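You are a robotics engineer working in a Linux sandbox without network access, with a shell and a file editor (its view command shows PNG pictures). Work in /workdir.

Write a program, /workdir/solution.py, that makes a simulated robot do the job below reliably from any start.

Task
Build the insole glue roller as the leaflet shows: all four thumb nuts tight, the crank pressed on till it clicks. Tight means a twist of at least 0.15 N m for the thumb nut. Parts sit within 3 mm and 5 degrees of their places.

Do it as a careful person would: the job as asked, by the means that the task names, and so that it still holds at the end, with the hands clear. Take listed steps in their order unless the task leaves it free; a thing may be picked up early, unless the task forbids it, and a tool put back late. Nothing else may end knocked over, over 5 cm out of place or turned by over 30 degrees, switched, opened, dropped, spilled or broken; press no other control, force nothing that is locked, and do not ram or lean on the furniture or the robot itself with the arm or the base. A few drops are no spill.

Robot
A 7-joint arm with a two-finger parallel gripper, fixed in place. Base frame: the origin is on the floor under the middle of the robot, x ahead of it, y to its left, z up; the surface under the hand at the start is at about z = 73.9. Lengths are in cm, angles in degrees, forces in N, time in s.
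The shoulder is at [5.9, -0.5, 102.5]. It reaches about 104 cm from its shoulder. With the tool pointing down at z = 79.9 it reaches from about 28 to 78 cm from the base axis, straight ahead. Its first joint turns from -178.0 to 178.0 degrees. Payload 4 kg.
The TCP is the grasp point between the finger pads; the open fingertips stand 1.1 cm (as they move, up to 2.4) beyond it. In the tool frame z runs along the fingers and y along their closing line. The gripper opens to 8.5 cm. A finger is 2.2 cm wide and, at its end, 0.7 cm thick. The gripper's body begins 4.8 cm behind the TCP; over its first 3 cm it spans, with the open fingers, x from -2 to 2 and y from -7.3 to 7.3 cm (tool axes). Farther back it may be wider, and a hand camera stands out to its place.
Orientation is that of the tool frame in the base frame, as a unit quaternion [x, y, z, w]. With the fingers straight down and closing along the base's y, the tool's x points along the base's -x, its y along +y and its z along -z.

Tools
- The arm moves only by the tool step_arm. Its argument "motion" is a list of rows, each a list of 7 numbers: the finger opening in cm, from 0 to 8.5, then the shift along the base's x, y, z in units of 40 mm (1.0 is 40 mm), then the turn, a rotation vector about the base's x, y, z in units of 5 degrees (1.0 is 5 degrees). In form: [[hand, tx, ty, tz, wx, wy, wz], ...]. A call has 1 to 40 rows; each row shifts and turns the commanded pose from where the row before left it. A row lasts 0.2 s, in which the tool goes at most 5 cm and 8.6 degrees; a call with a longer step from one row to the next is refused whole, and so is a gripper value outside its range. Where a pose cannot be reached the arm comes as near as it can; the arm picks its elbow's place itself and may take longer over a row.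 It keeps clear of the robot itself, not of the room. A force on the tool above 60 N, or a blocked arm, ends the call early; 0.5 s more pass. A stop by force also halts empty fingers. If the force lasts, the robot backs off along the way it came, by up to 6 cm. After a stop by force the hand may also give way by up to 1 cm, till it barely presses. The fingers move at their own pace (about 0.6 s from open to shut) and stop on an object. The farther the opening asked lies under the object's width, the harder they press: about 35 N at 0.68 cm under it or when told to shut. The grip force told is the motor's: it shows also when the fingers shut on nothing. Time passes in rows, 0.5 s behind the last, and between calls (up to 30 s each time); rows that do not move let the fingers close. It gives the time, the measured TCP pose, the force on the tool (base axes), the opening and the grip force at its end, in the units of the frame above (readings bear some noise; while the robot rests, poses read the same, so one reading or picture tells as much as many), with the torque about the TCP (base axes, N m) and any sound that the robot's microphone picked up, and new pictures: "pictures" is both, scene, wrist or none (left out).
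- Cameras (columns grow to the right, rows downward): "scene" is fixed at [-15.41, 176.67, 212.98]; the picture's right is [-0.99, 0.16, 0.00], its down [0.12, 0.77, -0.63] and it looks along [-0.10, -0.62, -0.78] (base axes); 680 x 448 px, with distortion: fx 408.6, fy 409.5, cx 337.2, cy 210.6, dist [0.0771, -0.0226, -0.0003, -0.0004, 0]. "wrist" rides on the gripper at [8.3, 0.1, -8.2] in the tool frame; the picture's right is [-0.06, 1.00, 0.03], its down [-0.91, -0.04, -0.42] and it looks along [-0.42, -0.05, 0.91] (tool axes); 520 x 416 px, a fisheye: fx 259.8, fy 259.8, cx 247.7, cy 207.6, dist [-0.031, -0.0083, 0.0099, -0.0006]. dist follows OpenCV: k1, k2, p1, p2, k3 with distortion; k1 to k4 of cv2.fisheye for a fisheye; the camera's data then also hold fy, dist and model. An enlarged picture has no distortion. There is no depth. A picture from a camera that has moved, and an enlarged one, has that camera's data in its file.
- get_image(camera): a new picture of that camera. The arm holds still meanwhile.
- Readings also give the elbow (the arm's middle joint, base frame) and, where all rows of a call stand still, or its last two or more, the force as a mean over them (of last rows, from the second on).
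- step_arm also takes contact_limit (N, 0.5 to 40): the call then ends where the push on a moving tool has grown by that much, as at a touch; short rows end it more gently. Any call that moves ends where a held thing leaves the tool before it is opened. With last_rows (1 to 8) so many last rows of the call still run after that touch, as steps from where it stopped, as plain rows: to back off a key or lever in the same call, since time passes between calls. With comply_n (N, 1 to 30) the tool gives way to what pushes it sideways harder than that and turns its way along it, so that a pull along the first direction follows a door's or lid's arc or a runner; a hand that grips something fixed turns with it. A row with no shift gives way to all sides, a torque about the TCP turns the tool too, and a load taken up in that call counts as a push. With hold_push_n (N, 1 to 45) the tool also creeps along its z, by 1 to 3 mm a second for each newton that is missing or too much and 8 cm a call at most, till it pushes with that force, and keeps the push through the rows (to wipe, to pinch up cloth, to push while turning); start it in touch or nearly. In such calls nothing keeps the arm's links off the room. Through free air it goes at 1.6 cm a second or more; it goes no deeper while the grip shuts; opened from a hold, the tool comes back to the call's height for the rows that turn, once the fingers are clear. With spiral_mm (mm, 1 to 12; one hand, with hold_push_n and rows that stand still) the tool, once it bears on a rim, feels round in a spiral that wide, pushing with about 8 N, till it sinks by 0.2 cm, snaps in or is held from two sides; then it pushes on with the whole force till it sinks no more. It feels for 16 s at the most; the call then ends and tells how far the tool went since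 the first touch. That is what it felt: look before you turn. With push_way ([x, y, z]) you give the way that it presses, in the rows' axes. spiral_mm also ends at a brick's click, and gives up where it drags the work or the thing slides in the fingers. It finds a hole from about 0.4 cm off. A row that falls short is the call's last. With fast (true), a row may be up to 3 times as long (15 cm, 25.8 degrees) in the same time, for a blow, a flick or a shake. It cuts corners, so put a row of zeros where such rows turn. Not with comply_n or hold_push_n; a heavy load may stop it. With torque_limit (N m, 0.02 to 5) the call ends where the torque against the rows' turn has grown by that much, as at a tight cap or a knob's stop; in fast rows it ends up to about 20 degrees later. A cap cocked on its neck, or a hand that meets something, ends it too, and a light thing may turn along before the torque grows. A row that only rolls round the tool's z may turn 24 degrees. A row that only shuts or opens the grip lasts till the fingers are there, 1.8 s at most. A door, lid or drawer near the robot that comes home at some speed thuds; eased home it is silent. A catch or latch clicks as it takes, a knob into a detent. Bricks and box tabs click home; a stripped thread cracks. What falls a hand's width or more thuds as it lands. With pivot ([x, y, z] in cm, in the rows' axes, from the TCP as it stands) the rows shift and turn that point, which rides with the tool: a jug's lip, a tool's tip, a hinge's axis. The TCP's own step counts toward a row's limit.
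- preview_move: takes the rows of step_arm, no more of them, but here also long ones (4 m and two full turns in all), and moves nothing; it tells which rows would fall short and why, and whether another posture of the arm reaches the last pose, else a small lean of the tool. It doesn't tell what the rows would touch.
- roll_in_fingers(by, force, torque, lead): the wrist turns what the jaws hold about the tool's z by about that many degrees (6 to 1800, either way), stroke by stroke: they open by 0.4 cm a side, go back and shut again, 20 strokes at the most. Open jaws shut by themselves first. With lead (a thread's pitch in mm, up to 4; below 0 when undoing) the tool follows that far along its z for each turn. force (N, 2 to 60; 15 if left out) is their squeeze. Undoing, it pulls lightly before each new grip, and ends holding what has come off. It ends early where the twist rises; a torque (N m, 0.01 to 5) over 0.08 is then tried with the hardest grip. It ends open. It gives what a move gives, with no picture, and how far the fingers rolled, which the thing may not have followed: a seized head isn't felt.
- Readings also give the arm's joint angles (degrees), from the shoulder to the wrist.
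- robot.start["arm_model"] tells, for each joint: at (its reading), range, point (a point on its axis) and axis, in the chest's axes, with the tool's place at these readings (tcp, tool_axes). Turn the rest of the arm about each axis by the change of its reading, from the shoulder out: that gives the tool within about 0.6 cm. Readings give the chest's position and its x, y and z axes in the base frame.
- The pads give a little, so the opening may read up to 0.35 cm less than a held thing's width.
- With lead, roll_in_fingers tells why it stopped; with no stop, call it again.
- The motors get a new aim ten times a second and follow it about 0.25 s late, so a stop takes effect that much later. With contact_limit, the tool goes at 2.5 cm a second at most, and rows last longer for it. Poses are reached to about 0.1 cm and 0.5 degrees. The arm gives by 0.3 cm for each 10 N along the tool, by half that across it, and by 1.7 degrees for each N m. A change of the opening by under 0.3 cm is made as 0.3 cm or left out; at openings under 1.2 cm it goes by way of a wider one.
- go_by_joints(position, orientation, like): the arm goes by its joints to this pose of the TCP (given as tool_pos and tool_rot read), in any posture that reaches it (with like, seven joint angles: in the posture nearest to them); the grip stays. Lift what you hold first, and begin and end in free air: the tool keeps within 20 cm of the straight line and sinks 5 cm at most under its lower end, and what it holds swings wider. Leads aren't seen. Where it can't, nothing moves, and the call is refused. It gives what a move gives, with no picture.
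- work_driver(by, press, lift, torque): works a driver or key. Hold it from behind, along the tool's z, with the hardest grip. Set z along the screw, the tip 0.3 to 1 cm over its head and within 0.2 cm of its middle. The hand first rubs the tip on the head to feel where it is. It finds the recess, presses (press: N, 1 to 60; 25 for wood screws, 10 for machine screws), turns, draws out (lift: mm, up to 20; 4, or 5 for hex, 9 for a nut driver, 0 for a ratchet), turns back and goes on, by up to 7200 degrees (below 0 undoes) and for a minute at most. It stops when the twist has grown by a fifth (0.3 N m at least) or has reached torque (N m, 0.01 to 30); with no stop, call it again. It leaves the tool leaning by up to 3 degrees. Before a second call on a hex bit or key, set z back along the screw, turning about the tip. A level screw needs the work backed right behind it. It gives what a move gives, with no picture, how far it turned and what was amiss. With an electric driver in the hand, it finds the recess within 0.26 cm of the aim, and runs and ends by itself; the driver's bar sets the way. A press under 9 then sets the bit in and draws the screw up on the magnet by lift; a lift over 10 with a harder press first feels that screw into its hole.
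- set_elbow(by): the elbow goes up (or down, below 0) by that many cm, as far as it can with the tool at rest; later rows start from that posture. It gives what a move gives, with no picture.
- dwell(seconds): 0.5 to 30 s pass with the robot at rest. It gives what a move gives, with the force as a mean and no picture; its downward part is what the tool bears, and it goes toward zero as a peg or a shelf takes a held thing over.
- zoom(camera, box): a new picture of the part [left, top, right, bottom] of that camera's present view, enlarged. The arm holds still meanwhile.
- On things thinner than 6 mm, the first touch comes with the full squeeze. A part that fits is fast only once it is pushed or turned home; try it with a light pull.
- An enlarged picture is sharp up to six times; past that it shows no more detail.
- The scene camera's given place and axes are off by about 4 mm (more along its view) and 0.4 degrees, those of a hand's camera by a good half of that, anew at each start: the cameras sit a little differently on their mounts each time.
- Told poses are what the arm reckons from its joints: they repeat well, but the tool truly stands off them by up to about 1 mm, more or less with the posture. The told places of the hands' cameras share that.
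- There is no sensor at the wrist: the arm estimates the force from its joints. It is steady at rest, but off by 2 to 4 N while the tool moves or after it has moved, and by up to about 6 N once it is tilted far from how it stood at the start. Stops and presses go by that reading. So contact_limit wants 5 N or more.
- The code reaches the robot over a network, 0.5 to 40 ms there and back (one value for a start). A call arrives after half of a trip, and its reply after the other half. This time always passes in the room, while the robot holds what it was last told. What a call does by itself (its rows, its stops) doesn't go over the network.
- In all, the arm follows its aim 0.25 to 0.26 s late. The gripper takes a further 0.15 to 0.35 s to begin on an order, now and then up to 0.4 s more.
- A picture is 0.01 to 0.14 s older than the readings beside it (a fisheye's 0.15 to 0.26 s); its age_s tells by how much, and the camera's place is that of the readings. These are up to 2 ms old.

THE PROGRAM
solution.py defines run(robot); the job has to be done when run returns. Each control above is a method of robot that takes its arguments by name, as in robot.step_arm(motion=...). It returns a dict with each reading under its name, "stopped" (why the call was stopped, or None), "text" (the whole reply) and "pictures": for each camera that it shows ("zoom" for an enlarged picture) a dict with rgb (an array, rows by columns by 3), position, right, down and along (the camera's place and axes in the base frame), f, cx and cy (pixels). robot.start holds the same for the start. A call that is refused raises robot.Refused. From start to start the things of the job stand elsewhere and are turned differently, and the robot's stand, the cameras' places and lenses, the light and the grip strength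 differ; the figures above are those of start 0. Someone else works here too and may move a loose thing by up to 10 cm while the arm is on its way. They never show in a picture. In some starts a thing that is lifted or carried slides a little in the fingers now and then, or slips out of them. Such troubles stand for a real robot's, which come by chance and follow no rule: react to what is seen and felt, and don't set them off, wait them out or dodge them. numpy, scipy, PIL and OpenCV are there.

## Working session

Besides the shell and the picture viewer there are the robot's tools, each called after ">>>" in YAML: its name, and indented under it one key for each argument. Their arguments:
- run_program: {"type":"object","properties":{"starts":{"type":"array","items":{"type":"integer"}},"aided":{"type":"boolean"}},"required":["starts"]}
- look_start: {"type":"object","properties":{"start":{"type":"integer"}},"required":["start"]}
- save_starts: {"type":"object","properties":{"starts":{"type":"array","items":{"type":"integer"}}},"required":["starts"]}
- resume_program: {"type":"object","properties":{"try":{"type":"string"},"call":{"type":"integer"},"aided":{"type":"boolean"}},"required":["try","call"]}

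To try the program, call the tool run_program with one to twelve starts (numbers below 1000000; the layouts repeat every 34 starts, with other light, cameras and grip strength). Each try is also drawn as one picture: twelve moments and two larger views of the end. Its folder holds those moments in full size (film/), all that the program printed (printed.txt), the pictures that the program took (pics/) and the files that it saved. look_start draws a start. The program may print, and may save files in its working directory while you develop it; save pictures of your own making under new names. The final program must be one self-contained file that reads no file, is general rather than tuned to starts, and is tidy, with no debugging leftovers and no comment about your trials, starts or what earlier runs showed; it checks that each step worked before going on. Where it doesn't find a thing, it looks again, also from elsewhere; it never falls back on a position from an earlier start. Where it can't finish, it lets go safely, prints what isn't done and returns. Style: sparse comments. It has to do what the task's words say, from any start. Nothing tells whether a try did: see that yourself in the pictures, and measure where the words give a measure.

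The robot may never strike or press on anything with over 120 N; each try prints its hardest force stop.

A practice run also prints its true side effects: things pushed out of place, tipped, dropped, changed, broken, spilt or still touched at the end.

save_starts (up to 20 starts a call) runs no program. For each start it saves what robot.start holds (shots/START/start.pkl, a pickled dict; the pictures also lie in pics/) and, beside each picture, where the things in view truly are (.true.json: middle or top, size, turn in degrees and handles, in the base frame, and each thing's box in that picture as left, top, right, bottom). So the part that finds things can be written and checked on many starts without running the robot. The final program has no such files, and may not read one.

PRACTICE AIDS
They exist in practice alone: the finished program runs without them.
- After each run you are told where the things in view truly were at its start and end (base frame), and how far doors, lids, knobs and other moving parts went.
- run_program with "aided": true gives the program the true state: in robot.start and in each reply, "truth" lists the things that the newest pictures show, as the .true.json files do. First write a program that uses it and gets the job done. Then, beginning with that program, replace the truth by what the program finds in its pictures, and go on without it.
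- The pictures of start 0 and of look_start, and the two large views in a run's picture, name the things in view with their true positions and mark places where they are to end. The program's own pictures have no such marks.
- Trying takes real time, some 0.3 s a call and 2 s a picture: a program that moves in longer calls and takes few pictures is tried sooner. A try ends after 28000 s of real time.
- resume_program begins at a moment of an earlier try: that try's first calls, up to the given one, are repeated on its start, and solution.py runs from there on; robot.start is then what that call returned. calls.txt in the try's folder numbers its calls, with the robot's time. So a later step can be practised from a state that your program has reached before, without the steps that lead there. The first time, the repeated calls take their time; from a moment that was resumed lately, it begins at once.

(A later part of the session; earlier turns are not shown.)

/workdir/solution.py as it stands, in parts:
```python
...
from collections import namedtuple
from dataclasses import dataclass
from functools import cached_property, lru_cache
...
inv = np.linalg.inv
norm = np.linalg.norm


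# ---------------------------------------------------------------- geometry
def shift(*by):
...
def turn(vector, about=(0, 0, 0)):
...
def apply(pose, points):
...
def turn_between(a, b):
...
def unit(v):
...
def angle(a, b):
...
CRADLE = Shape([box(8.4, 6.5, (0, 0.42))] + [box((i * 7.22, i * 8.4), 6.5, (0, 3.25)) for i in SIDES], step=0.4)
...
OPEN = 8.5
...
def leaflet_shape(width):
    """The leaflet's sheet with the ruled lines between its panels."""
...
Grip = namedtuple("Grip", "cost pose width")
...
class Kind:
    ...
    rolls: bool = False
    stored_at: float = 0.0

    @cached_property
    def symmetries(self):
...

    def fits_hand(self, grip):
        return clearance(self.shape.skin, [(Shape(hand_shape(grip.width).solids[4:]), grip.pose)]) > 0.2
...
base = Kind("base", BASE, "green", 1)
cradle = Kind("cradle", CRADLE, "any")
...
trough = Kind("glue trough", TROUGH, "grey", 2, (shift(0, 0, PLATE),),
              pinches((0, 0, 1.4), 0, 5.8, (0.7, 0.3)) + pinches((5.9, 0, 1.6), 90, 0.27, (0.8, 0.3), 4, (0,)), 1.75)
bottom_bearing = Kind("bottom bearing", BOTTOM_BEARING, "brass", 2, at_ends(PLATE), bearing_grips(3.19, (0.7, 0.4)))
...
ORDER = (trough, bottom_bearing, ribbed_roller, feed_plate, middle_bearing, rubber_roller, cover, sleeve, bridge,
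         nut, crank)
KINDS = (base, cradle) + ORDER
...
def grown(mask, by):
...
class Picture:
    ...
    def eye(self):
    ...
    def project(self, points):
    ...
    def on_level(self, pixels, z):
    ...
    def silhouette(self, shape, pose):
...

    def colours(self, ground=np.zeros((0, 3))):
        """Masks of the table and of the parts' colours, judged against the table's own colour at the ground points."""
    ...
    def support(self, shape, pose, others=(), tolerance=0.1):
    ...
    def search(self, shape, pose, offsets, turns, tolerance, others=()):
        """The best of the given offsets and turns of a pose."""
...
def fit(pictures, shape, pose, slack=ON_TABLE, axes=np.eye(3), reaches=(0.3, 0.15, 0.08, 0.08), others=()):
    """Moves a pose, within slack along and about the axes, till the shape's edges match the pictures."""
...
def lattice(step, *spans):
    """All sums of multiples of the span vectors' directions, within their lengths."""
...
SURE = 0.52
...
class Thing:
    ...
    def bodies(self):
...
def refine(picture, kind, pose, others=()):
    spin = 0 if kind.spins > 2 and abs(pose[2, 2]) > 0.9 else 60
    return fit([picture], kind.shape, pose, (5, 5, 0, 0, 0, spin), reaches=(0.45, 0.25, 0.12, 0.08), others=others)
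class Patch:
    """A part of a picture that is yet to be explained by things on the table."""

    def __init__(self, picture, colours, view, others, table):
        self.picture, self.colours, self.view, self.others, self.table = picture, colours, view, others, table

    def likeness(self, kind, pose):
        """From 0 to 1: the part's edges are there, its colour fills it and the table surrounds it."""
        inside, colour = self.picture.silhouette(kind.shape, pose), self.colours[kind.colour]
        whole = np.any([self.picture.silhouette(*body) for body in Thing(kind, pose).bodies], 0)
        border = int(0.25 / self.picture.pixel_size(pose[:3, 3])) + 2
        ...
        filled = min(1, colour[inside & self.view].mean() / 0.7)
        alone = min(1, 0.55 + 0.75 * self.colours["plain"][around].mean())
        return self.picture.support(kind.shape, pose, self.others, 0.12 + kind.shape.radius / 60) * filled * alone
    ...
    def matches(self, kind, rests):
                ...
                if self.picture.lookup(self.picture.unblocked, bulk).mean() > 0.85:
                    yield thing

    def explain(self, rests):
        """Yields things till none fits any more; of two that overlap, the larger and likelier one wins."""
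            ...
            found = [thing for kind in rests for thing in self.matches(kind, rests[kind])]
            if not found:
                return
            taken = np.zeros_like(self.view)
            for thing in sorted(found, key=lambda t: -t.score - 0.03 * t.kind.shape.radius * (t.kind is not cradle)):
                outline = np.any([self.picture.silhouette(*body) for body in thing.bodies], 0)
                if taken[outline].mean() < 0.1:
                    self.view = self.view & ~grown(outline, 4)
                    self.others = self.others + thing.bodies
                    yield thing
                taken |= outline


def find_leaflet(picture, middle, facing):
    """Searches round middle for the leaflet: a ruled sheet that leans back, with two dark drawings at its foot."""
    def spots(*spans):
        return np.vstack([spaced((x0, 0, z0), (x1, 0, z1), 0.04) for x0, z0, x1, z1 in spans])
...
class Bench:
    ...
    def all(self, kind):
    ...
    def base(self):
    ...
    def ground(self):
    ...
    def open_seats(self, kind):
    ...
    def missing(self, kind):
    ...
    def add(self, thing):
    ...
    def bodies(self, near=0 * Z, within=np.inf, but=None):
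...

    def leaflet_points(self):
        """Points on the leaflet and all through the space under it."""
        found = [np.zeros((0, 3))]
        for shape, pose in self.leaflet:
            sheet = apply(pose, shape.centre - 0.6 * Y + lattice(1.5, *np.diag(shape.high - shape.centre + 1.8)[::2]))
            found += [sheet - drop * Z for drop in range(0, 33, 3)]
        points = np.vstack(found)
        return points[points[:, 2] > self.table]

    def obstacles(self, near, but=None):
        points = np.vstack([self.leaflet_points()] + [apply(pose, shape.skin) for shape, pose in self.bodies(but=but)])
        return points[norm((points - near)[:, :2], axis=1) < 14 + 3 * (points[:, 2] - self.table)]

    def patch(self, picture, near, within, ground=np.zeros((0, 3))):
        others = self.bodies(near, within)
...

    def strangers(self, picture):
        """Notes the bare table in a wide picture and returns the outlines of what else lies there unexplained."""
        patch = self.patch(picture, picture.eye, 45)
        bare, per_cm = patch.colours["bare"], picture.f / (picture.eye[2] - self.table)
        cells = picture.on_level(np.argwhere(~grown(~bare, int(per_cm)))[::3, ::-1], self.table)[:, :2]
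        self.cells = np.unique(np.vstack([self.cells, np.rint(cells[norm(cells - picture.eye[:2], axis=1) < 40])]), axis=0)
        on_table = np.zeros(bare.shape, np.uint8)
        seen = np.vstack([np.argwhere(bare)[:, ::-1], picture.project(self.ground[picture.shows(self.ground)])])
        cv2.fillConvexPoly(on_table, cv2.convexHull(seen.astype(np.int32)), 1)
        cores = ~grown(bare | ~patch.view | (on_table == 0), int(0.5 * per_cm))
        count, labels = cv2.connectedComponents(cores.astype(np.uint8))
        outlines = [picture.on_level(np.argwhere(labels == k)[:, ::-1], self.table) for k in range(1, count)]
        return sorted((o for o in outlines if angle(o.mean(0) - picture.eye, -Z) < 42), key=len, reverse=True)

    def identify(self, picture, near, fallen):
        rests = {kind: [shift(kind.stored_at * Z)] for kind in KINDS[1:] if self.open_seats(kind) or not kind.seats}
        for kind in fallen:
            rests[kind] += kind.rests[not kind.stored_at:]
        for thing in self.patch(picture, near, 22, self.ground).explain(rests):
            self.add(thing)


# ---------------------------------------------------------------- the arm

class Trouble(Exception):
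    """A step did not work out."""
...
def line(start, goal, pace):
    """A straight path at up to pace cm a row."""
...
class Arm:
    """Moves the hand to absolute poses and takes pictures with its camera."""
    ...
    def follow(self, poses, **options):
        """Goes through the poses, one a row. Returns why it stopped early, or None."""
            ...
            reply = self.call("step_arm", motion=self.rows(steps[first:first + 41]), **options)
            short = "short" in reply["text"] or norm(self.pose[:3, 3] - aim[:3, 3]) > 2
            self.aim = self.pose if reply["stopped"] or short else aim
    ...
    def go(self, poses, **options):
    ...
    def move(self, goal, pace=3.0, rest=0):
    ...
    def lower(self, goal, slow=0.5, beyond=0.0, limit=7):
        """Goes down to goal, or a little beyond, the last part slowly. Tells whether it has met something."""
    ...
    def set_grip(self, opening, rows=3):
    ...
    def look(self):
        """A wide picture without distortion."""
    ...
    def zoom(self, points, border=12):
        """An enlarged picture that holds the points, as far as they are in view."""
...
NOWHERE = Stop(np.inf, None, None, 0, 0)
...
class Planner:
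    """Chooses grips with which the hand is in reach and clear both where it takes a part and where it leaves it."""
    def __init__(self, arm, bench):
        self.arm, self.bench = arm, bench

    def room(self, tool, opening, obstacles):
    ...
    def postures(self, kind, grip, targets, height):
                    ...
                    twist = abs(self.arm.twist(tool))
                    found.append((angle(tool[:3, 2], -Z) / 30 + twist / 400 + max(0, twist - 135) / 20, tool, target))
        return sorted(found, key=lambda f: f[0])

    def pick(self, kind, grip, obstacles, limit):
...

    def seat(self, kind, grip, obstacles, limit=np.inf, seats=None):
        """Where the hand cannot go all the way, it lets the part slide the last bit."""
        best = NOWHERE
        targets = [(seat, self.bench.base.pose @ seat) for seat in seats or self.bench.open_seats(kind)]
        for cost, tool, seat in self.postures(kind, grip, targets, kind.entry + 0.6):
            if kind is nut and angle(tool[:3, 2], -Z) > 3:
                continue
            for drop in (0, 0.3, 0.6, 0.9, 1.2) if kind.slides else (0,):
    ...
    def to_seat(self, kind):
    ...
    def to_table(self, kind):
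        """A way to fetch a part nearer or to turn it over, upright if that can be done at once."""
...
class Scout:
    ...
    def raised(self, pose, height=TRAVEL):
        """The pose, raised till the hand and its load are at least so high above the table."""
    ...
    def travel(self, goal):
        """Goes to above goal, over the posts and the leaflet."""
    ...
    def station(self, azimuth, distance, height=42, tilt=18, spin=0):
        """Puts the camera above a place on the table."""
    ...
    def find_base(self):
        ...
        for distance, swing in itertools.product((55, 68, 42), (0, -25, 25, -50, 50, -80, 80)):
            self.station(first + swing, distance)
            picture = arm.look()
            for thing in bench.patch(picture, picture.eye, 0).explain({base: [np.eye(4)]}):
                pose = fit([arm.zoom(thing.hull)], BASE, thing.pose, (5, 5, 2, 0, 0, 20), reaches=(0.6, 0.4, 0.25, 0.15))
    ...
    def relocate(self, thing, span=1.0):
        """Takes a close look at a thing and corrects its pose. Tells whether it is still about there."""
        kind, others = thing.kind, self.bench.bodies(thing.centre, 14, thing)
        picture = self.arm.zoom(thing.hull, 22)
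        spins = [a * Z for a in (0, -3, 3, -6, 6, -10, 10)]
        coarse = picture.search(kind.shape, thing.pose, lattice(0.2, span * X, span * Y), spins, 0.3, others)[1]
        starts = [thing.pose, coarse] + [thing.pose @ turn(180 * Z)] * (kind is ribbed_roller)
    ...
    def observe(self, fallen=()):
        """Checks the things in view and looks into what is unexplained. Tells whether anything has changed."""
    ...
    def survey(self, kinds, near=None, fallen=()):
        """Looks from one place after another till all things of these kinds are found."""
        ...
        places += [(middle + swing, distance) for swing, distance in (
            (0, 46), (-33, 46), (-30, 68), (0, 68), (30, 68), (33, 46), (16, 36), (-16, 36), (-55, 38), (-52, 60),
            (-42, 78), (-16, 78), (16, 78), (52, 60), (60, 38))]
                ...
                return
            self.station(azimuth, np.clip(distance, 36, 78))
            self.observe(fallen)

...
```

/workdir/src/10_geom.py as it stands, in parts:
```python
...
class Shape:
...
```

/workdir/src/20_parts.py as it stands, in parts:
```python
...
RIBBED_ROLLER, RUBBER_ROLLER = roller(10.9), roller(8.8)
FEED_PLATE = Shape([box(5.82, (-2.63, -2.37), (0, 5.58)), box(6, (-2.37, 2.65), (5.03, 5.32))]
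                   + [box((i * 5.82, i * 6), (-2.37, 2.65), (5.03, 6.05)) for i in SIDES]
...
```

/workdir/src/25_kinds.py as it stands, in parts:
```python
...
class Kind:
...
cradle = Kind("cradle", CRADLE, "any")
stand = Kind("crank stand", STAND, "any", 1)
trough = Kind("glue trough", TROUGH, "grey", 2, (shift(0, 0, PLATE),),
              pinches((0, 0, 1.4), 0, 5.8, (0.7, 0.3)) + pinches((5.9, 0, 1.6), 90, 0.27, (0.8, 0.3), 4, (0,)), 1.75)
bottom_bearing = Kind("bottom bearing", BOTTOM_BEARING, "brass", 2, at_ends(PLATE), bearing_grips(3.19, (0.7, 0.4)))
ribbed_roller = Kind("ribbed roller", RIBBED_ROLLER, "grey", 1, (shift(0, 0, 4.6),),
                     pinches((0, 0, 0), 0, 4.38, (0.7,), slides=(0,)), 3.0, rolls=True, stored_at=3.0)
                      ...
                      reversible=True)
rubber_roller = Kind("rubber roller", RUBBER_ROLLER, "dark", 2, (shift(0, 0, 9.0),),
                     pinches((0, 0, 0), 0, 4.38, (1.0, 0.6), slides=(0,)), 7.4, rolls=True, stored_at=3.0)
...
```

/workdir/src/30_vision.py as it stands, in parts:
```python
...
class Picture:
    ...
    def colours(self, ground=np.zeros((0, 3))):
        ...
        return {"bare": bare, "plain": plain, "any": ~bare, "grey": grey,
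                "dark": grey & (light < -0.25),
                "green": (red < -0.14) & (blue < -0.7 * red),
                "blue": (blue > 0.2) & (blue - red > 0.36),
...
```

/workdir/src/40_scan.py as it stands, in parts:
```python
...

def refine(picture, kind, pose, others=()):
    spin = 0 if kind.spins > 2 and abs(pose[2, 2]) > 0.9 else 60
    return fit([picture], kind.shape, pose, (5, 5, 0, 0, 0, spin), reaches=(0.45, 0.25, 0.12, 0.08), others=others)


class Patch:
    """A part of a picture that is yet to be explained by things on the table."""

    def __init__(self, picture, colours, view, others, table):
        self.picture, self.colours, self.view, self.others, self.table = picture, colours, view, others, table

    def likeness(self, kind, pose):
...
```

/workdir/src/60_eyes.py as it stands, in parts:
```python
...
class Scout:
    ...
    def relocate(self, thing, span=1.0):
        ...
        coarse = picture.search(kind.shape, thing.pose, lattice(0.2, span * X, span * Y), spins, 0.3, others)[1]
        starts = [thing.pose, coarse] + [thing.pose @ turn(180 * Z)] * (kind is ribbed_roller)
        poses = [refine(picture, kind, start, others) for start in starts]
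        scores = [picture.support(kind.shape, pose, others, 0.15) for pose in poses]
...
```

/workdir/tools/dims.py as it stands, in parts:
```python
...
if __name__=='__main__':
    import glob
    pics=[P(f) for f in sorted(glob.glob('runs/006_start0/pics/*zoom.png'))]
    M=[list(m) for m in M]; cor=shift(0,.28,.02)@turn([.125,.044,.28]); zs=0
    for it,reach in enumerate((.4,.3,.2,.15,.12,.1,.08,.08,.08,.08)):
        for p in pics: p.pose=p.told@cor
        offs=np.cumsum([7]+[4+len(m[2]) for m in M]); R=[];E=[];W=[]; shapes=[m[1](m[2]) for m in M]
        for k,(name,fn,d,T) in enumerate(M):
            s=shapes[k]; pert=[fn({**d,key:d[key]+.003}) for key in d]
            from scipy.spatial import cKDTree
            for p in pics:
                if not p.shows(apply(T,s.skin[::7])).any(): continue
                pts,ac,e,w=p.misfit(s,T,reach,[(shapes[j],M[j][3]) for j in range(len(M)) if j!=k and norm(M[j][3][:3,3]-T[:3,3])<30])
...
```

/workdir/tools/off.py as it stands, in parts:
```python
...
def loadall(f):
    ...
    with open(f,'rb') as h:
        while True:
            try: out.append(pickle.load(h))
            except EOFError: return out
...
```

View /workdir/tmp/a.png

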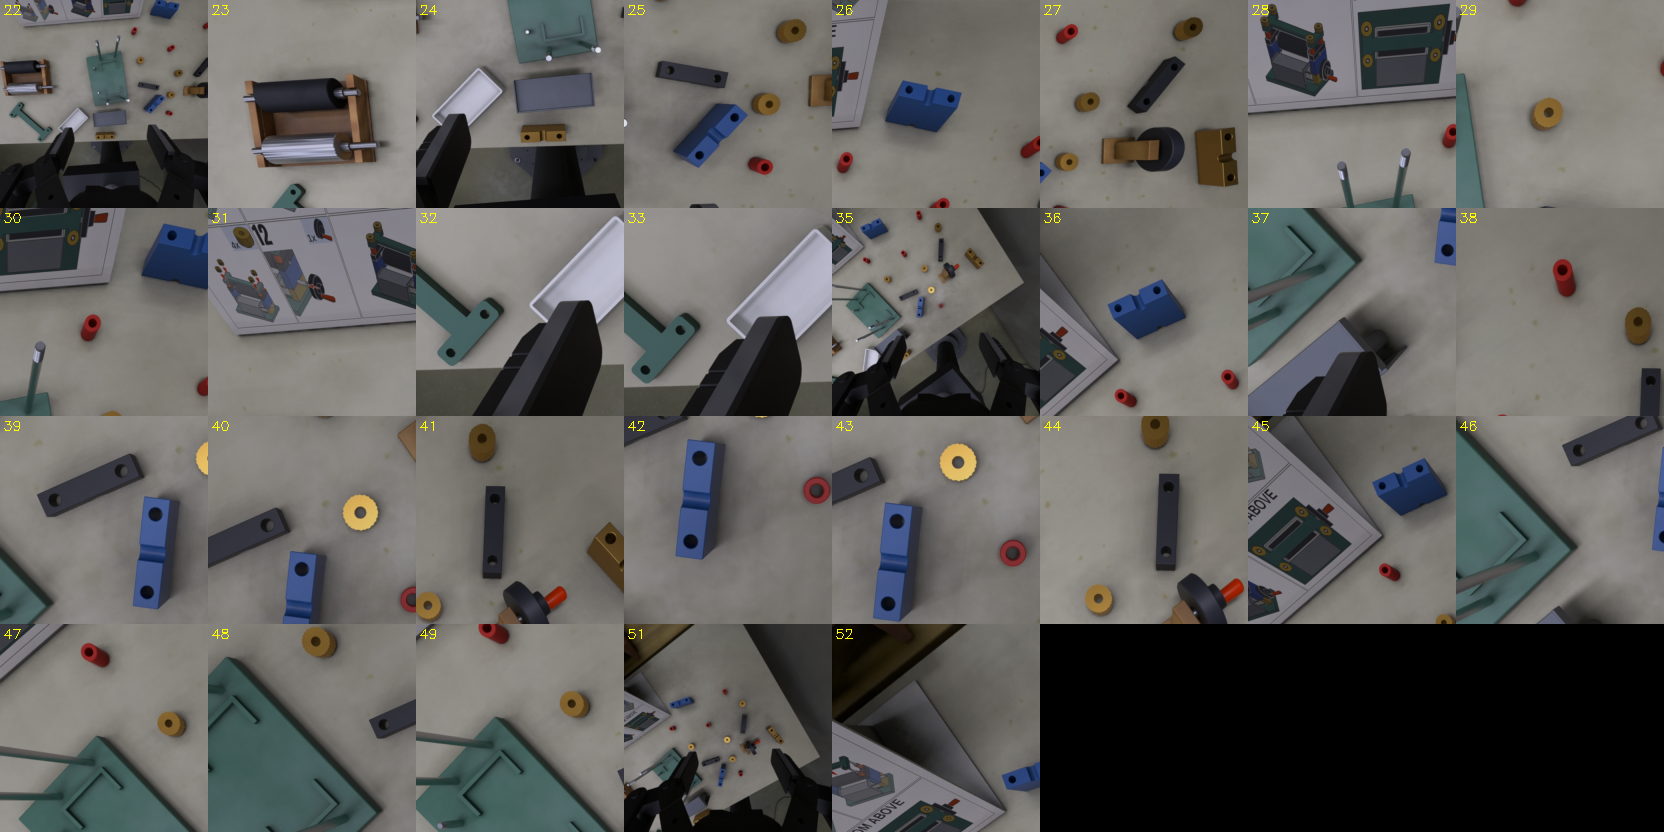

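```bash
cd /workdir && python - <<'E'
import re
def sub(f,*pairs):
    s=open(f).read()
    for a,b in zip(pairs[::2],pairs[1::2]):
        assert s.count(a)==1,(f,a,s.count(a)); s=s.replace(a,b)
    open(f,'w').write(s)
open('/workdir/tools/ed.py','w').write('''import glob
def F(f): return f if '/' in f else glob.glob(f'/workdir/src/{f}*')[0]
def sub(f,*pairs):
    f=F(f); s=open(f).read()
    for a,b in zip(pairs[::2],pairs[1::2]):
        assert s.count(a)==1,(f,a,s.count(a)); s=s.replace(a,b)
    open(f,'w').write(s)
def cut(f,a,b,new):
    f=F(f); s=open(f).read(); i=s.index(a); j=s.index(b,i+1) if b else len(s)
    open(f,'w').write(s[:i]+new+s[j:])
''')
E
PYTHONPATH=tools python - <<'E'
from ed import *
sub('40','''    def likeness(self''','''    def outline(self, bodies):
        """What the bodies cover; the rollers may still lie in front of the cradle."""
        masks = [self.picture.silhouette(shape, pose) & ~(self.colours["grey"] & (shape is CRADLE))
                 for shape, pose in bodies]
        return np.any(masks + [np.zeros_like(self.view)], 0)

    def rule_out(self, bodies):
        self.view = self.view & ~grown(self.outline(bodies), 3)
        self.others = self.others + bodies

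    def likeness(self''',
'''    def __init__(self, picture, colours, view, others, table):
        self.picture, self.colours, self.view, self.others, self.table = picture, colours, view, others, table
''','''    def __init__(self, picture, table, known, ground=NO_POINTS):
        self.picture, self.table, self.colours = picture, table, picture.colours(ground)
        seen = np.vstack([np.argwhere(self.colours["bare"])[:, ::-1],
                          picture.project(ground[(ground - picture.eye) @ picture.pose[:3, 2] > 10])])
        hull = cv2.convexHull(seen.astype(np.int32))
        on_table = cv2.fillConvexPoly(np.zeros(picture.rgb.shape[:2], np.uint8), hull, 1)
        self.view, self.others = grown(on_table, 4) & picture.unblocked, []
        self.rule_out(known)
''',
'whole = np.any([self.picture.silhouette(*body) for body in Thing(kind, pose).bodies], 0)','whole = inside | self.outline(Thing(kind, pose).bodies)',
'''alone = min(1, 0.55''','''alone = 1 if kind.rolls else min(1, 0.55''',
'''                outline = np.any([self.picture.silhouette(*body) for body in thing.bodies], 0)
                if taken[outline].mean() < 0.1:
                    self.view = self.view & ~grown(outline, 4)
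                    self.others = self.others + thing.bodies
''','''                outline = self.outline(thing.bodies) & self.view
                if (taken & outline).sum() < 0.1 * outline.sum():
                    accepted.append(thing)
''',
'''                    yield thing
                taken |= outline
''','''                taken |= outline
            if not accepted:
                return
            self.rule_out([body for thing in accepted for body in thing.bodies])
            yield from accepted
''',
'''            if not found:
                return
            taken = np.zeros_like(self.view)
''','''            taken, accepted = np.zeros_like(self.view), []
''','        while True:\n            found','        for _ in range(3):\n            found')
sub('10','norm = np.linalg.norm\n','norm = np.linalg.norm\nNO_POINTS = np.zeros((0, 3))\n')
sub('30','ground=np.zeros((0, 3))','ground=NO_POINTS')
cut('45','    def leaflet_points','    def obstacles','''    def leaflet_points(self):
        """Points all through the tent that the leaflet forms with its back."""
        found = [NO_POINTS]
        for shape, pose in self.leaflet:
            front = apply(pose, shape.centre - 0.6 * Y + lattice(1.5, *np.diag(shape.high - shape.centre + 1.8)[::2]))
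            away = np.cross(Z, pose[:3, 0])
            back = front + 2 * np.outer((apply(pose, shape.high) - front) @ away, away)
            found += [sheet - drop * Z for sheet in (front, back) for drop in range(0, 33, 4)]
        points = np.vstack(found)
        return points[points[:, 2] > self.table]

''')
cut('45','    def patch',None,'''    def strangers(self, picture):
        """Notes the bare table in a wide picture and returns the outlines of what else lies there unexplained."""
        patch = Patch(picture, self.table, self.bodies(picture.eye, 45) + self.leaflet, self.ground)
        bare, per_cm = patch.colours["bare"], picture.f / (picture.eye[2] - self.table)
        cells = picture.on_level(np.argwhere(~grown(~bare, int(per_cm)) & patch.view)[::3, ::-1], self.table)[:, :2]
        self.cells = np.unique(np.vstack([self.cells, np.rint(cells[norm(cells - picture.eye[:2], axis=1) < 40])]), axis=0)
        cores = ~grown(bare | ~patch.view, int(0.4 * per_cm))
        striking = ~grown(patch.colours["plain"], 2)
        count, labels = cv2.connectedComponents(cores.astype(np.uint8))
        sizes = np.bincount(labels.ravel(), (0.02 + striking).ravel()) / per_cm ** 2
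        outlines = [picture.on_level(np.argwhere(labels == k)[:, ::-1], self.table)
                    for k in np.argsort(-sizes) if k and sizes[k] > 0.7]
        return [outline for outline in outlines if angle(outline.mean(0) - picture.eye, -Z) < 42]

    def identify(self, picture, near, fallen):
        rests = {kind: [shift(kind.stored_at * Z)] for kind in KINDS if self.open_seats(kind) or self.missing(kind)}
        for kind in fallen:
            rests[kind] += kind.rests[not kind.stored_at:]
        for thing in Patch(picture, self.table, self.bodies(near, 22) + self.leaflet, self.ground).explain(rests):
            self.add(thing)


''')
sub('60','bench.patch(picture, picture.eye, 0).explain','Patch(arm.look(), bench.table, []).explain','            picture = arm.look()\n            for thing in P','            for thing in P',
'''            self.station(azimuth, np.clip(distance, 36, 78))
''','''            with suppress(Trouble):
                self.station(azimuth, np.clip(distance, 38, 78))
''','''            self.station(first + swing, distance)
''','''            with suppress(Trouble):
                self.station(first + swing, distance)
''','(0, 46), (-33, 46), (-30, 68), (0, 68), (30, 68), (33, 46), (16, 36), (-16, 36), (-55, 38), (-52, 60),','(0, 46), (30, 46), (-33, 46), (-30, 68), (0, 68), (30, 68), (16, 38), (-16, 38), (-55, 38), (-52, 60),')
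sub('10','from dataclasses','from contextlib import suppress\nfrom dataclasses')
sub('50','"short" in reply["text"]','"out of reach" in reply["text"]')
sub('55','''        self.arm, self.bench = arm, bench
''','''        self.arm, self.bench, self.failed = arm, bench, []
''','''                    found.append((angle(tool[:3, 2], -Z) / 30 + twist / 400 + max(0, twist - 135) / 20, tool, target))
''','''                    cost = angle(tool[:3, 2], -Z) / 30 + twist / 400 + max(0, twist - 135) / 20
                    cost += 2 * sum(norm((tool - other)[:3] * (1, 1, 1, 0.1)) < 0.6 for other in self.failed)
                    found.append((cost, tool, target))
''')
E
cat > src/70_build.py <<'E'
# ---------------------------------------------------------------- handling parts

class Handler(Scout):
    """Takes parts, carries them and puts them down."""

    def take(self, kind, plan):
        """Returns False where the plan has to be made anew because something has been moved."""
        arm, thing, grip = self.arm, plan.pick.target, plan.grip
        hold = inv(thing.pose) @ plan.pick.tool
        arm.grip = OPEN
        self.travel(plan.pick.tool)
        if self.observe():
            return False
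        arm.move(self.raised(plan.pick.tool, 8), 2, rest=2)
        if not self.relocate(thing):
            self.bench.things.remove(thing)
        tool = thing.pose @ hold
        if thing not in self.bench.things or norm((tool - plan.pick.tool)[:3] * (4, 4, 4, 1)) > 0.5:
            return False
        arm.grip = min(OPEN, grip.width + 2 * plan.pick.gap)
        arm.move(self.raised(tool, 8), rest=2)
        if arm.lower(tool):
            raise Trouble(f"the hand met something on its way to the {kind.name}")
        arm.set_grip(grip.width - kind.squeeze, 6)
        self.load, self.grip = kind, grip
        self.check_hold()
        return True

    def check_hold(self):
        if abs(self.arm.opening - self.grip.width) > 0.3 or self.arm.reading["gripper_force"] < 3:
            raise Trouble(f"the {self.load.name} is not in the fingers")

    def look_at_load(self):
        """Corrects the grip if the part has slid in the fingers."""
        self.check_hold()
        arm, shape = self.arm, self.load.shape
        pose, axes = arm.pose @ inv(self.grip.pose), arm.pose[:3, :3]
        picture = arm.zoom(apply(pose, shape.hull), 25)
        slid = picture.search(shape, pose, lattice(0.12, 1.5 * axes[:, 0], 1.5 * axes[:, 2]),
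                              np.outer(np.arange(-30, 31, 3), axes[:, 1]), 0.15)[1]
        slack = (0.5, 0.1, 0.5, 0 if self.load.rolls else 1, 10, 0.3)
        poses = [fit([picture], shape, start, slack, axes) for start in (pose, slid)]
        scores = [picture.support(shape, found) + 0.04 * (found is poses[0]) for found in poses]
        seen = poses[np.argmax(scores)]
        log('  inhand', apply(inv(arm.pose) @ seen, shape.centre) - apply(inv(arm.pose) @ pose, shape.centre), turn_between(pose, seen) @ axes, np.array(scores), arm.opening)
        centre = apply(pose, shape.centre)
        slide, ray = apply(seen, shape.centre) - centre, unit(centre - picture.eye)
        slide -= ray * np.clip(slide @ ray, -0.15, 0.15)
        tip = turn_between(pose, seen) @ axes[:, 1]
        if max(scores) > 0.45 and (norm(slide) > 0.07 or abs(tip) > 1 + 2 / shape.radius):
            slide -= axes[:, 1] * (slide @ axes[:, 1])
            tip *= abs(tip) > 1 + 2 / shape.radius
            self.grip = self.grip._replace(pose=inv(shift(slide) @ turn(tip * axes[:, 1], centre) @ pose) @ arm.pose)

    def look_at_base(self):
        thing = self.bench.base
        old = thing.pose
        if not (self.relocate(thing, 0.6) or self.relocate(thing, 11)):
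            raise Trouble("the base is not where it was")
        log('  base', d6(old, thing.pose)[[0, 1, 5]])

    def let_go(self, gap):
        arm = self.arm
        arm.set_grip(self.grip.width + 2 * gap, 5)
        self.load = None
        arm.move(shift(1.5 * Z) @ arm.aim, 0.6)
        arm.move(self.raised(arm.aim), 2)

    def set_down(self, stop):
        arm, kind = self.arm, self.load
        pose = stop.tool @ inv(self.grip.pose)
        self.travel(stop.tool)
        self.look_at_load()
        arm.move(self.raised(pose @ self.grip.pose, 8), 2)
        arm.lower(pose @ self.grip.pose, beyond=0.3, limit=6)
        self.check_hold()
        self.let_go(stop.gap)
        self.bench.add(Thing(kind, stop.target))

    def aim_at_seat(self, stop):
        """Looks at the load and at the base from above the seat, and returns where the hand has to go."""
        self.travel(stop.tool)
        self.look_at_base()
        self.look_at_load()
        obstacles = self.bench.obstacles(self.bench.base.centre)
        fresh = self.planner.seat(self.load, self.grip, obstacles, like=stop)
        if fresh is NOWHERE:
            raise Trouble(f"the {self.load.name} has slid too far in the fingers")
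        self.arm.move(shift((self.arm.aim[2, 3] - fresh.tool[2, 3]) * Z) @ fresh.tool, 1)
        return fresh

    def lower_into(self, stop, depth, beyond):
        """Threads the load onto its seat and lowers it to depth above it."""
        arm, kind = self.arm, self.load
        entry = kind.entry - stop.target[2, 3] - kind.shape.low[2]
        for nudge in 0 * X, 0 * X, X, -X, Y, -Y:
            stop = self.aim_at_seat(stop)
            tool = shift(0.13 * unit((stop.tool[:3, :3] @ nudge) * (X + Y))) @ stop.tool
            heights = [entry + 0.4, max(entry - 0.5, depth), depth + 0.5, depth - beyond]
            path = [arm.aim]
            for height, pace in zip(heights, (0.5, 0.16, 0.5, 0.16)):
                if tool[2, 3] + height < path[-1][2, 3]:
                    path += line(path[-1], shift(height * Z) @ tool, pace)
            arm.follow(path, contact_limit=7)
            left = arm.pose[2, 3] - tool[2, 3]
            log('  left', left, 'want', depth, 'entry', entry, arm.force)
            self.check_hold()
            if left < depth + 0.4 or (kind.slides and left < min(entry - 0.8, 1.6)):
                return stop
            arm.move(self.raised(arm.aim), 1)
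        raise Trouble(f"the {kind.name} does not go onto its seat")

    def height_over_seat(self, kind, seat):
        """How far above its seat a part is seen, or None if it is not there."""
        pose, others = self.bench.base.pose @ seat, self.bench.bodies(self.bench.base.centre, 3)
        picture = self.arm.zoom(apply(pose, kind.shape.hull), 25)
        near = picture.search(kind.shape, pose, np.outer(np.arange(0, 1.7, 0.1), Z), [0 * Z], 0.15, others)[1]
        poses = [fit([picture], kind.shape, start, (0.02, 0.02, 0.3, 0, 0, 0.3), others=others) for start in (pose, near)]
        scores = [picture.support(kind.shape, found, others, 0.15) + 0.05 * (found is poses[0]) for found in poses]
        log('  seen', d6(pose, poses[np.argmax(scores)])[[0, 1, 2, 5]], np.array(scores))
        return poses[np.argmax(scores)][2, 3] - pose[2, 3] if max(scores) > SURE else None

    def build_in(self, stop):
        kind = self.load
        stop = self.lower_into(stop, stop.drop, 0 if stop.drop else 0.25)
        self.let_go(stop.gap)
        self.arm.set_grip(OPEN, 4)
        self.height_over_seat(kind, stop.target)
        self.bench.built.append((kind, stop.target))

    def fetch(self, kind):
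        """Gets a part of this kind into the hand in a grip that suits a seat, and returns that seat's stop."""
        for _ in range(10):
            if not self.bench.all(kind):
                self.survey([kind], self.arm.aim[:3, 3], [kind])
            if not self.bench.all(kind):
                raise Trouble(f"no {kind.name} is to be seen")
            direct = self.planner.to_seat(kind)
            plan = direct or self.planner.to_table(kind)
            if not plan:
                raise Trouble(f"the {kind.name} cannot be got at")
            log(kind.name, 'direct' if direct else 'RELAY', 'cost', plan.grip.cost, plan.pick.cost, plan.place.cost, 'w', plan.grip.width, 'tilt', angle(plan.pick.tool[:3, 2], -Z), 'drop', plan.place.drop)
            if self.take(kind, plan):
                if direct:
                    return plan.place
                self.set_down(plan.place)
        raise Trouble(f"the {kind.name} cannot be got hold of")


E
PYTHONPATH=tools python - <<'E'
from ed import *
sub('55','limit=np.inf, seats=None):','limit=np.inf, like=None):','for seat in seats or self.bench','for seat in self.bench','''            if kind is nut and angle(tool[:3, 2], -Z) > 3:
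''','''            if like and (seat is not like.target or abs(tool[:3, 1] @ like.tool[:3, 1] - 1) > 0.02):
                continue
            if kind is nut and angle(tool[:3, 2], -Z) > 3:
''')
sub('25','    stored_at: float = 0.0\n','    stored_at: float = 0.0\n    squeeze: float = 0.7\n','(0.8, 0.3), 4, (0,)), 1.75)','(0.8, 0.3), 4, (0,)), 1.75,\n              squeeze=0.55)')
sub('60','''        picture = self.arm.zoom(thing.hull, 22)
''','''        picture = self.arm.zoom(thing.hull, 22 + 10 * span * (span > 2))
        if self.load:
            picture.blockers.append((self.load.shape, self.arm.pose @ inv(self.grip.pose)))
''','lattice(0.2, span * X, span * Y), spins, 0.3, others)[1]','lattice(step, span * X, span * Y), spins, 1.5 * step, others)[1]','        spins = [a * Z for a in (0, -3, 3, -6, 6, -10, 10)]','        step, spins = 0.2 + span / 30, [a * Z for a in (0, -3, 3, -6, 6, -10, 10)]')
sub('60','spins = 0.2 + span / 30, [a * Z for a in (0, -3, 3, -6, 6, -10, 10)]','spins = 0.2 + span / 30, [a * Z for a in (0, -3, 3, -6, 6, -10, 10) if not (a and kind.round_in(thing.pose))]')
sub('40','0 if kind.spins > 2 and abs(pose[2, 2]) > 0.9 else 60','0 if kind.round_in(pose) else 60')
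sub('25','    def fits_hand','''    def round_in(self, pose):
        return self.spins > 2 and abs(pose[2, 2]) > 0.9

    def fits_hand''')
E
cat >> tools/devwrap.py <<'E'
def restore(s,f,n=None):
    sts=[]
    with open(f,'rb') as h:
        with suppress(EOFError):
            while True: sts.append(_pk.load(h))
    st=[x for x in sts if n is None or x['n']==n][-1]; KN={k.name:k for k in KINDS}; b=s.bench; _N[0]=st['n']
    b.table=st['table']; b.things=[Thing(KN[n],p,c) for n,p,c in st['things']]; b.built=[(KN[n],KN[n].seats[i]) for n,i in st['built']]; b.leaflet=[(leaflet_shape(w),p) for w,p in st['leaflet']]; b.cells=st['cells'].astype(float)
    a=s.arm; a.mount=st['mount']; a.aim=st['aim']; a.grip=st['armgrip']; s.load=KN.get(st['load']); s.grip=st['grip'] and Grip(*st['grip']); a.reading=st['reading']
class Resumed:
    def __init__(self,robot,run): self._r=robot; self.start=_pk.load(open(f'/workdir/runs/{run}/start.pkl','rb')); keep_start(self)
    def __getattr__(self,k): return getattr(self._r,k)
def keep_start(robot): _pk.dump(dict(robot.start),open('start.pkl','wb'))
E
cat > tools/b.sh <<'E'
#!/bin/sh
cd /workdir; cat src/*.py tools/devwrap.py ${1:-tmp/exp.py} > solution.py; cd tmp && python ../solution.py; rm -f log.txt
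E
chmod +x tools/b.sh
cat >> tools/off.py <<'E'
def log(*a): pass
def d6(a,b): return np.r_[(inv(a)@b)[:3,3],turn_between(np.eye(4),inv(a)@b)]
class FakeRobot:
    def __init__(self,s): self.start=pickle.load(open(f'/workdir/shots/{s}/start.pkl','rb'))
E
cat > tmp/t_plan.py <<'E'
exec(open('tools/off.py').read())
for r,s in (('011_start0',0),('011_start9',9)):
    sts=loadall(f'runs/{r}/state.pkl'); b=bench_of(sts[-1]); P=runpics(r)
    t=time.time(); b.identify(P[23](),b.all(cradle)[0].centre,[]); print([(x.kind.name,round(x.score,2)) for x in b.things if x.kind.rolls],round(time.time()-t,1),[len(b.strangers(P[n]())) for n in P if n>20 and P[n]().f<400 and n-1 not in P])
    pl=Planner(Arm(FakeRobot(s)),b)
    for k in ORDER[:-1]:
        while b.open_seats(k):
            t=time.time(); d=pl.to_seat(k); p=d or pl.to_table(k)
            if not p: print(k.name,'NONE'); break
            print(k.name,'' if d else 'RELAY',np.array([p.grip.cost,p.pick.cost,p.place.cost]),p.grip.width,'tilt',round(angle(p.pick.tool[:3,2],-Z)),'drop',p.place.drop,round(time.time()-t,1),'s')
            b.things.remove(p.pick.target)
            if d: b.built.append((k,p.place.target))
            else: b.add(Thing(k,p.place.target))
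E
OMP_NUM_THREADS=1 timeout 500 python tmp/t_plan.py
```

```text
[('ribbed roller', 0.89)] 1.5 [1, 0, 2, 3, 2, 1, 1, 0, 0, 0, 0, 2, 2, 1, 0]
glue trough  [0.   0.21 0.41] 5.8 tilt 0 drop 0 0.0 s
bottom bearing  [0.3  0.1  1.66] 1.78 tilt 0 drop 0.3 0.5 s
bottom bearing  [1.   1.36 1.07] 1.78 tilt 0 drop 0 1.2 s
ribbed roller  [0.   0.11 0.64] 4.38 tilt 0 drop 0 0.0 s
feed plate  [1.   3.49 2.97] 5.28 tilt 30 drop 0.6 0.2 s
middle bearing  [0.   0.08 0.9 ] 1.78 tilt 0 drop 0 0.1 s
middle bearing  [2.2  2.91 1.36] 7.58 tilt 30 drop 0 0.5 sTraceback (most recent call last):
  File "/workdir/tmp/t_plan.py", line 8, in <module>
    t=time.time(); d=pl.to_seat(k); p=d or pl.to_table(k)
                                           ~~~~~~~~~~~^^^
  File "/workdir/src/55_plan.py", line 111, in to_table
    spots = self.free_spots(kind, self.bench.all(kind)[0].centre)
                                  ~~~~~~~~~~~~~~~~~~~~^^^
IndexError: list index out of range
```

```bash
cd /workdir && cat > tmp/v1.py <<'E'
exec(open('tools/off.py').read())
r='011_start0'; b=bench_of(loadall(f'runs/{r}/state.pkl')[-1]); p=runpics(r)[23]()
pa=Patch(p,b.table,b.bodies(b.all(cradle)[0].centre,22),b.ground)
m=pa.colours['dark']&pa.view; t=pa.match(rubber_roller,shift(0,0,3),m); print(t and t.score, rubber_roller.stored_at, RUBBER_ROLLER.probes)
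mont([draw(p,[(x.kind.shape,x.pose) for x in b.things+([t] if t else [])]),(pa.view*100+m*155).astype(np.uint8)],2,'tmp/a.png')
E
python tmp/v1.py | head -3
```

```text
0.2637750562718894 3.0 [[ 6.98 -0.06 -0.07]
 [-6.18 -0.12 -0.2 ]
 [ 3.49  1.66  0.41]
```

View /workdir/tmp/a.png

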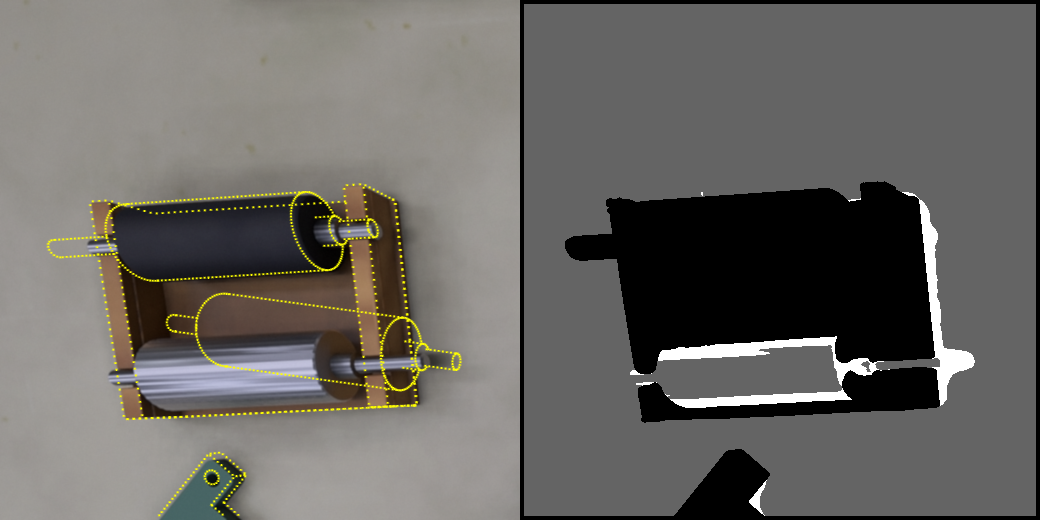

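```bash
cd /workdir && cat > tmp/v1.py <<'E'
exec(open('tools/off.py').read())
R={}
for s in STARTS:
    d=data(s); th=list({(t['name'],tuple(t['centre'])):t for t in d['truth']}.values())
    for k in d['survey'][2:6]:
        p=wide(d,k); L=np.log(p.smooth+10).mean(2); L-=np.median(L[p.colours()['bare']])
        for t in th:
            if t['name'].endswith('roller'):
                T=shift(t['centre'])@turn((t['yaw']+90)*Z); sh=Shape([rod(0,(0,0),3.5,2)])
                if p.shows(apply(T,sh.hull)).all(): R.setdefault(t['name'],[]).append(np.percentile(L[p.silhouette(sh,T)],[20,50,80]))
for k,v in R.items(): print(k,len(v),np.percentile(v,[0,5,50,95,100],axis=0).T)
E
python tmp/v1.py
```

```text
ribbed roller 47 [[-0.82 -0.75 -0.42 -0.2  -0.08]
 [-0.37 -0.31  0.04  0.25  0.33]
 [-0.08 -0.01  0.27  0.48  0.55]]
rubber roller 41 [[-1.57 -1.34 -1.13 -0.97 -0.93]
 [-1.22 -1.12 -0.89 -0.71 -0.69]
 [-1.08 -0.99 -0.78 -0.6  -0.54]]
```

```bash
cd /workdir && PYTHONPATH=tools python - <<'E'
from ed import *
sub('30','''                "dark": grey & (light < -0.25),
''','''                "steel": grey & (light > -0.5), "dark": grey & (light < -0.25), "black": grey & (light < -0.5),
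''')
sub('25','RIBBED_ROLLER, "grey"','RIBBED_ROLLER, "steel"','RUBBER_ROLLER, "dark"','RUBBER_ROLLER, "black"','stand = Kind("crank stand", STAND, "any", 1)\n','')
sub('20','FEED_PLATE =','LONG_SHAFT = Shape([rod(0, (0, 0), (9.1, 10.9), 0.5)], step=0.1)\nFEED_PLATE =')
cut('40','def refine','class Patch','''def refine(picture, kind, pose, others=()):
    slack = (5, 5, 0, 0, 0, 0 if kind.round_in(pose) else 60)
    pose = fit([picture], kind.shape, pose, slack, reaches=(0.45, 0.25, 0.12, 0.08), others=others)
    if kind is ribbed_roller:
        here, there = (picture.support(LONG_SHAFT, end) if picture.shows(apply(end, LONG_SHAFT.hull)).all() else 0.4
                       for end in (pose, pose @ turn(180 * Z)))
        return pose @ turn(180 * Z) if there > here + 0.15 else pose
    return pose


''')
sub('60','''        starts = [thing.pose, coarse] + [thing.pose @ turn(180 * Z)] * (kind is ribbed_roller)
        poses = [refine(picture, kind, start, others) for start in starts]''','''        poses = [refine(picture, kind, start, others) for start in (thing.pose, coarse)]''')
sub('tmp/t_plan.py',"    t=time.time(); b.identify","    b.things.remove(b.all(ribbed_roller)[0]); t=time.time(); b.identify")
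E
OMP_NUM_THREADS=1 timeout 500 python tmp/t_plan.py
```

```text
[('ribbed roller', 0.89), ('rubber roller', 0.92)] 2.1 [0, 0, 2, 2, 1, 0, 0, 0, 0, 0, 0, 2, 0, 0, 0]
glue trough  [0.   0.21 0.41] 5.8 tilt 0 drop 0 0.0 s
bottom bearing  [0.3  0.1  1.66] 1.78 tilt 0 drop 0.3 0.6 s
bottom bearing  [1.   1.36 1.07] 1.78 tilt 0 drop 0 1.2 s
ribbed roller  [0.   0.18 0.64] 4.38 tilt 0 drop 0 0.1 s
feed plate  [1.   3.49 2.97] 5.28 tilt 30 drop 0.6 0.2 s
middle bearing  [0.   0.08 0.9 ] 1.78 tilt 0 drop 0 0.1 s
middle bearing  [2.2  2.91 1.36] 7.58 tilt 30 drop 0 0.5 s
rubber roller  [0.   0.12 0.01] 4.38 tilt 0 drop 0 0.0 s
bearing cover  [1.2  0.02 2.07] 7.58 tilt 0 drop 0.6 1.2 s
bearing cover  [0.7  0.05 2.86] 1.78 tilt 0 drop 0.9 0.6 s
buffer sleeve  [0.   0.02 0.55] 1.8 tilt 0 drop 0 0.5 s
buffer sleeve  [0.   0.02 0.56] 1.8 tilt 0 drop 0 0.4 s
buffer sleeve  [0.   0.1  0.57] 1.8 tilt 0 drop 0 0.3 s
buffer sleeve  [0.5  0.52 1.27] 1.8 tilt 15 drop 0 0.4 s
top bridge  [0.   0.03 0.01] 2.4 tilt 0 drop 0 0.0 s
thumb nut  [0.   0.   0.65] 2.44 tilt 0 drop 0 0.6 s
thumb nut  [0.   0.04 0.66] 2.44 tilt 0 drop 0 0.5 s
thumb nut  [0.   0.07 0.67] 2.44 tilt 0 drop 0 0.3 s
thumb nut  [1.2  0.01 0.67] 2.44 tilt 0 drop 0 0.3 s
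[('ribbed roller', 0.8), ('rubber roller', 0.83)] 5.0 [0, 0, 1, 0, 0, 0, 0, 0, 0, 0, 2, 1, 1, 0, 1]
glue trough RELAY [4.5  0.57 0.53] 0.27 tilt 15 drop 0 1.2 s
glue trough  [0.   0.19 0.57] 5.8 tilt 0 drop 0 0.0 s
bottom bearing  [0.3  0.1  1.48] 1.78 tilt 0 drop 0.3 0.4 s
bottom bearing  [0.3  0.16 1.52] 1.78 tilt 0 drop 0.3 0.2 s
ribbed roller  [0.   0.19 0.8 ] 4.38 tilt 0 drop 0 0.0 s
feed plate  [0.   0.25 1.54] 5.28 tilt 0 drop 0.3 0.0 s
middle bearing  [0.   0.21 0.73] 1.78 tilt 0 drop 0 0.1 s
middle bearing  [2.2  1.05 1.67] 7.58 tilt 30 drop 0 0.3 s
rubber roller  [0.   0.15 0.17] 4.38 tilt 0 drop 0 0.0 s
bearing cover  [1.2  0.02 2.21] 7.58 tilt 0 drop 0.6 1.2 s
bearing cover  [1.2  0.04 2.25] 7.58 tilt 0 drop 0.6 0.6 s
buffer sleeve  [0.   0.   0.51] 1.8 tilt 0 drop 0 0.5 s
buffer sleeve  [0.   0.02 0.52] 1.8 tilt 0 drop 0 0.4 s
buffer sleeve  [0.   0.07 0.55] 1.8 tilt 0 drop 0 0.3 s
buffer sleeve  [0.   0.   0.55] 1.8 tilt 0 drop 0 0.1 s
top bridge  [0.   0.18 0.17] 2.4 tilt 0 drop 0 0.0 s
thumb nut  [0.   0.01 0.54] 2.44 tilt 0 drop 0 0.5 s
thumb nut  [0.   0.01 0.54] 2.44 tilt 0 drop 0 0.4 s
thumb nut  [0.   0.01 0.57] 2.44 tilt 0 drop 0 0.3 s
thumb nut  [0.   0.88 0.58] 2.44 tilt 0 drop 0 1.1 s
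```

```bash
cd /workdir && cat > tmp/exp.py <<'E'
def run(robot):
    keep_start(robot)
    s=Handler(robot); s.find_base(); log('base',s.bench.base.pose[:3,3],d6(s.arm.told_mount,s.arm.mount))
    s.survey(KINDS); snap(s)
    for k in ORDER[:-2]:
        while s.bench.open_seats(k):
            stop=s.fetch(k); s.build_in(stop); snap(s); log('SNAP',s.arm.reading['time_s'])
    stop=s.fetch(nut); stop=s.aim_at_seat(stop); snap(s); log('SNAP',stop.tool[:3,3])
    s.arm.lower(shift(0,0,1.5)@stop.tool,1,.5,6); log(s.arm.pose[:3,3]); s.look_at_load()
E
PYTHONPATH=tools python - <<'E'
from ed import *
sub('70','''        self.load, self.grip = kind, grip
''','''        self.bench.things.remove(thing)
        self.load, self.grip = kind, grip
''')
E
tools/b.sh
```

```text
(no output)
```

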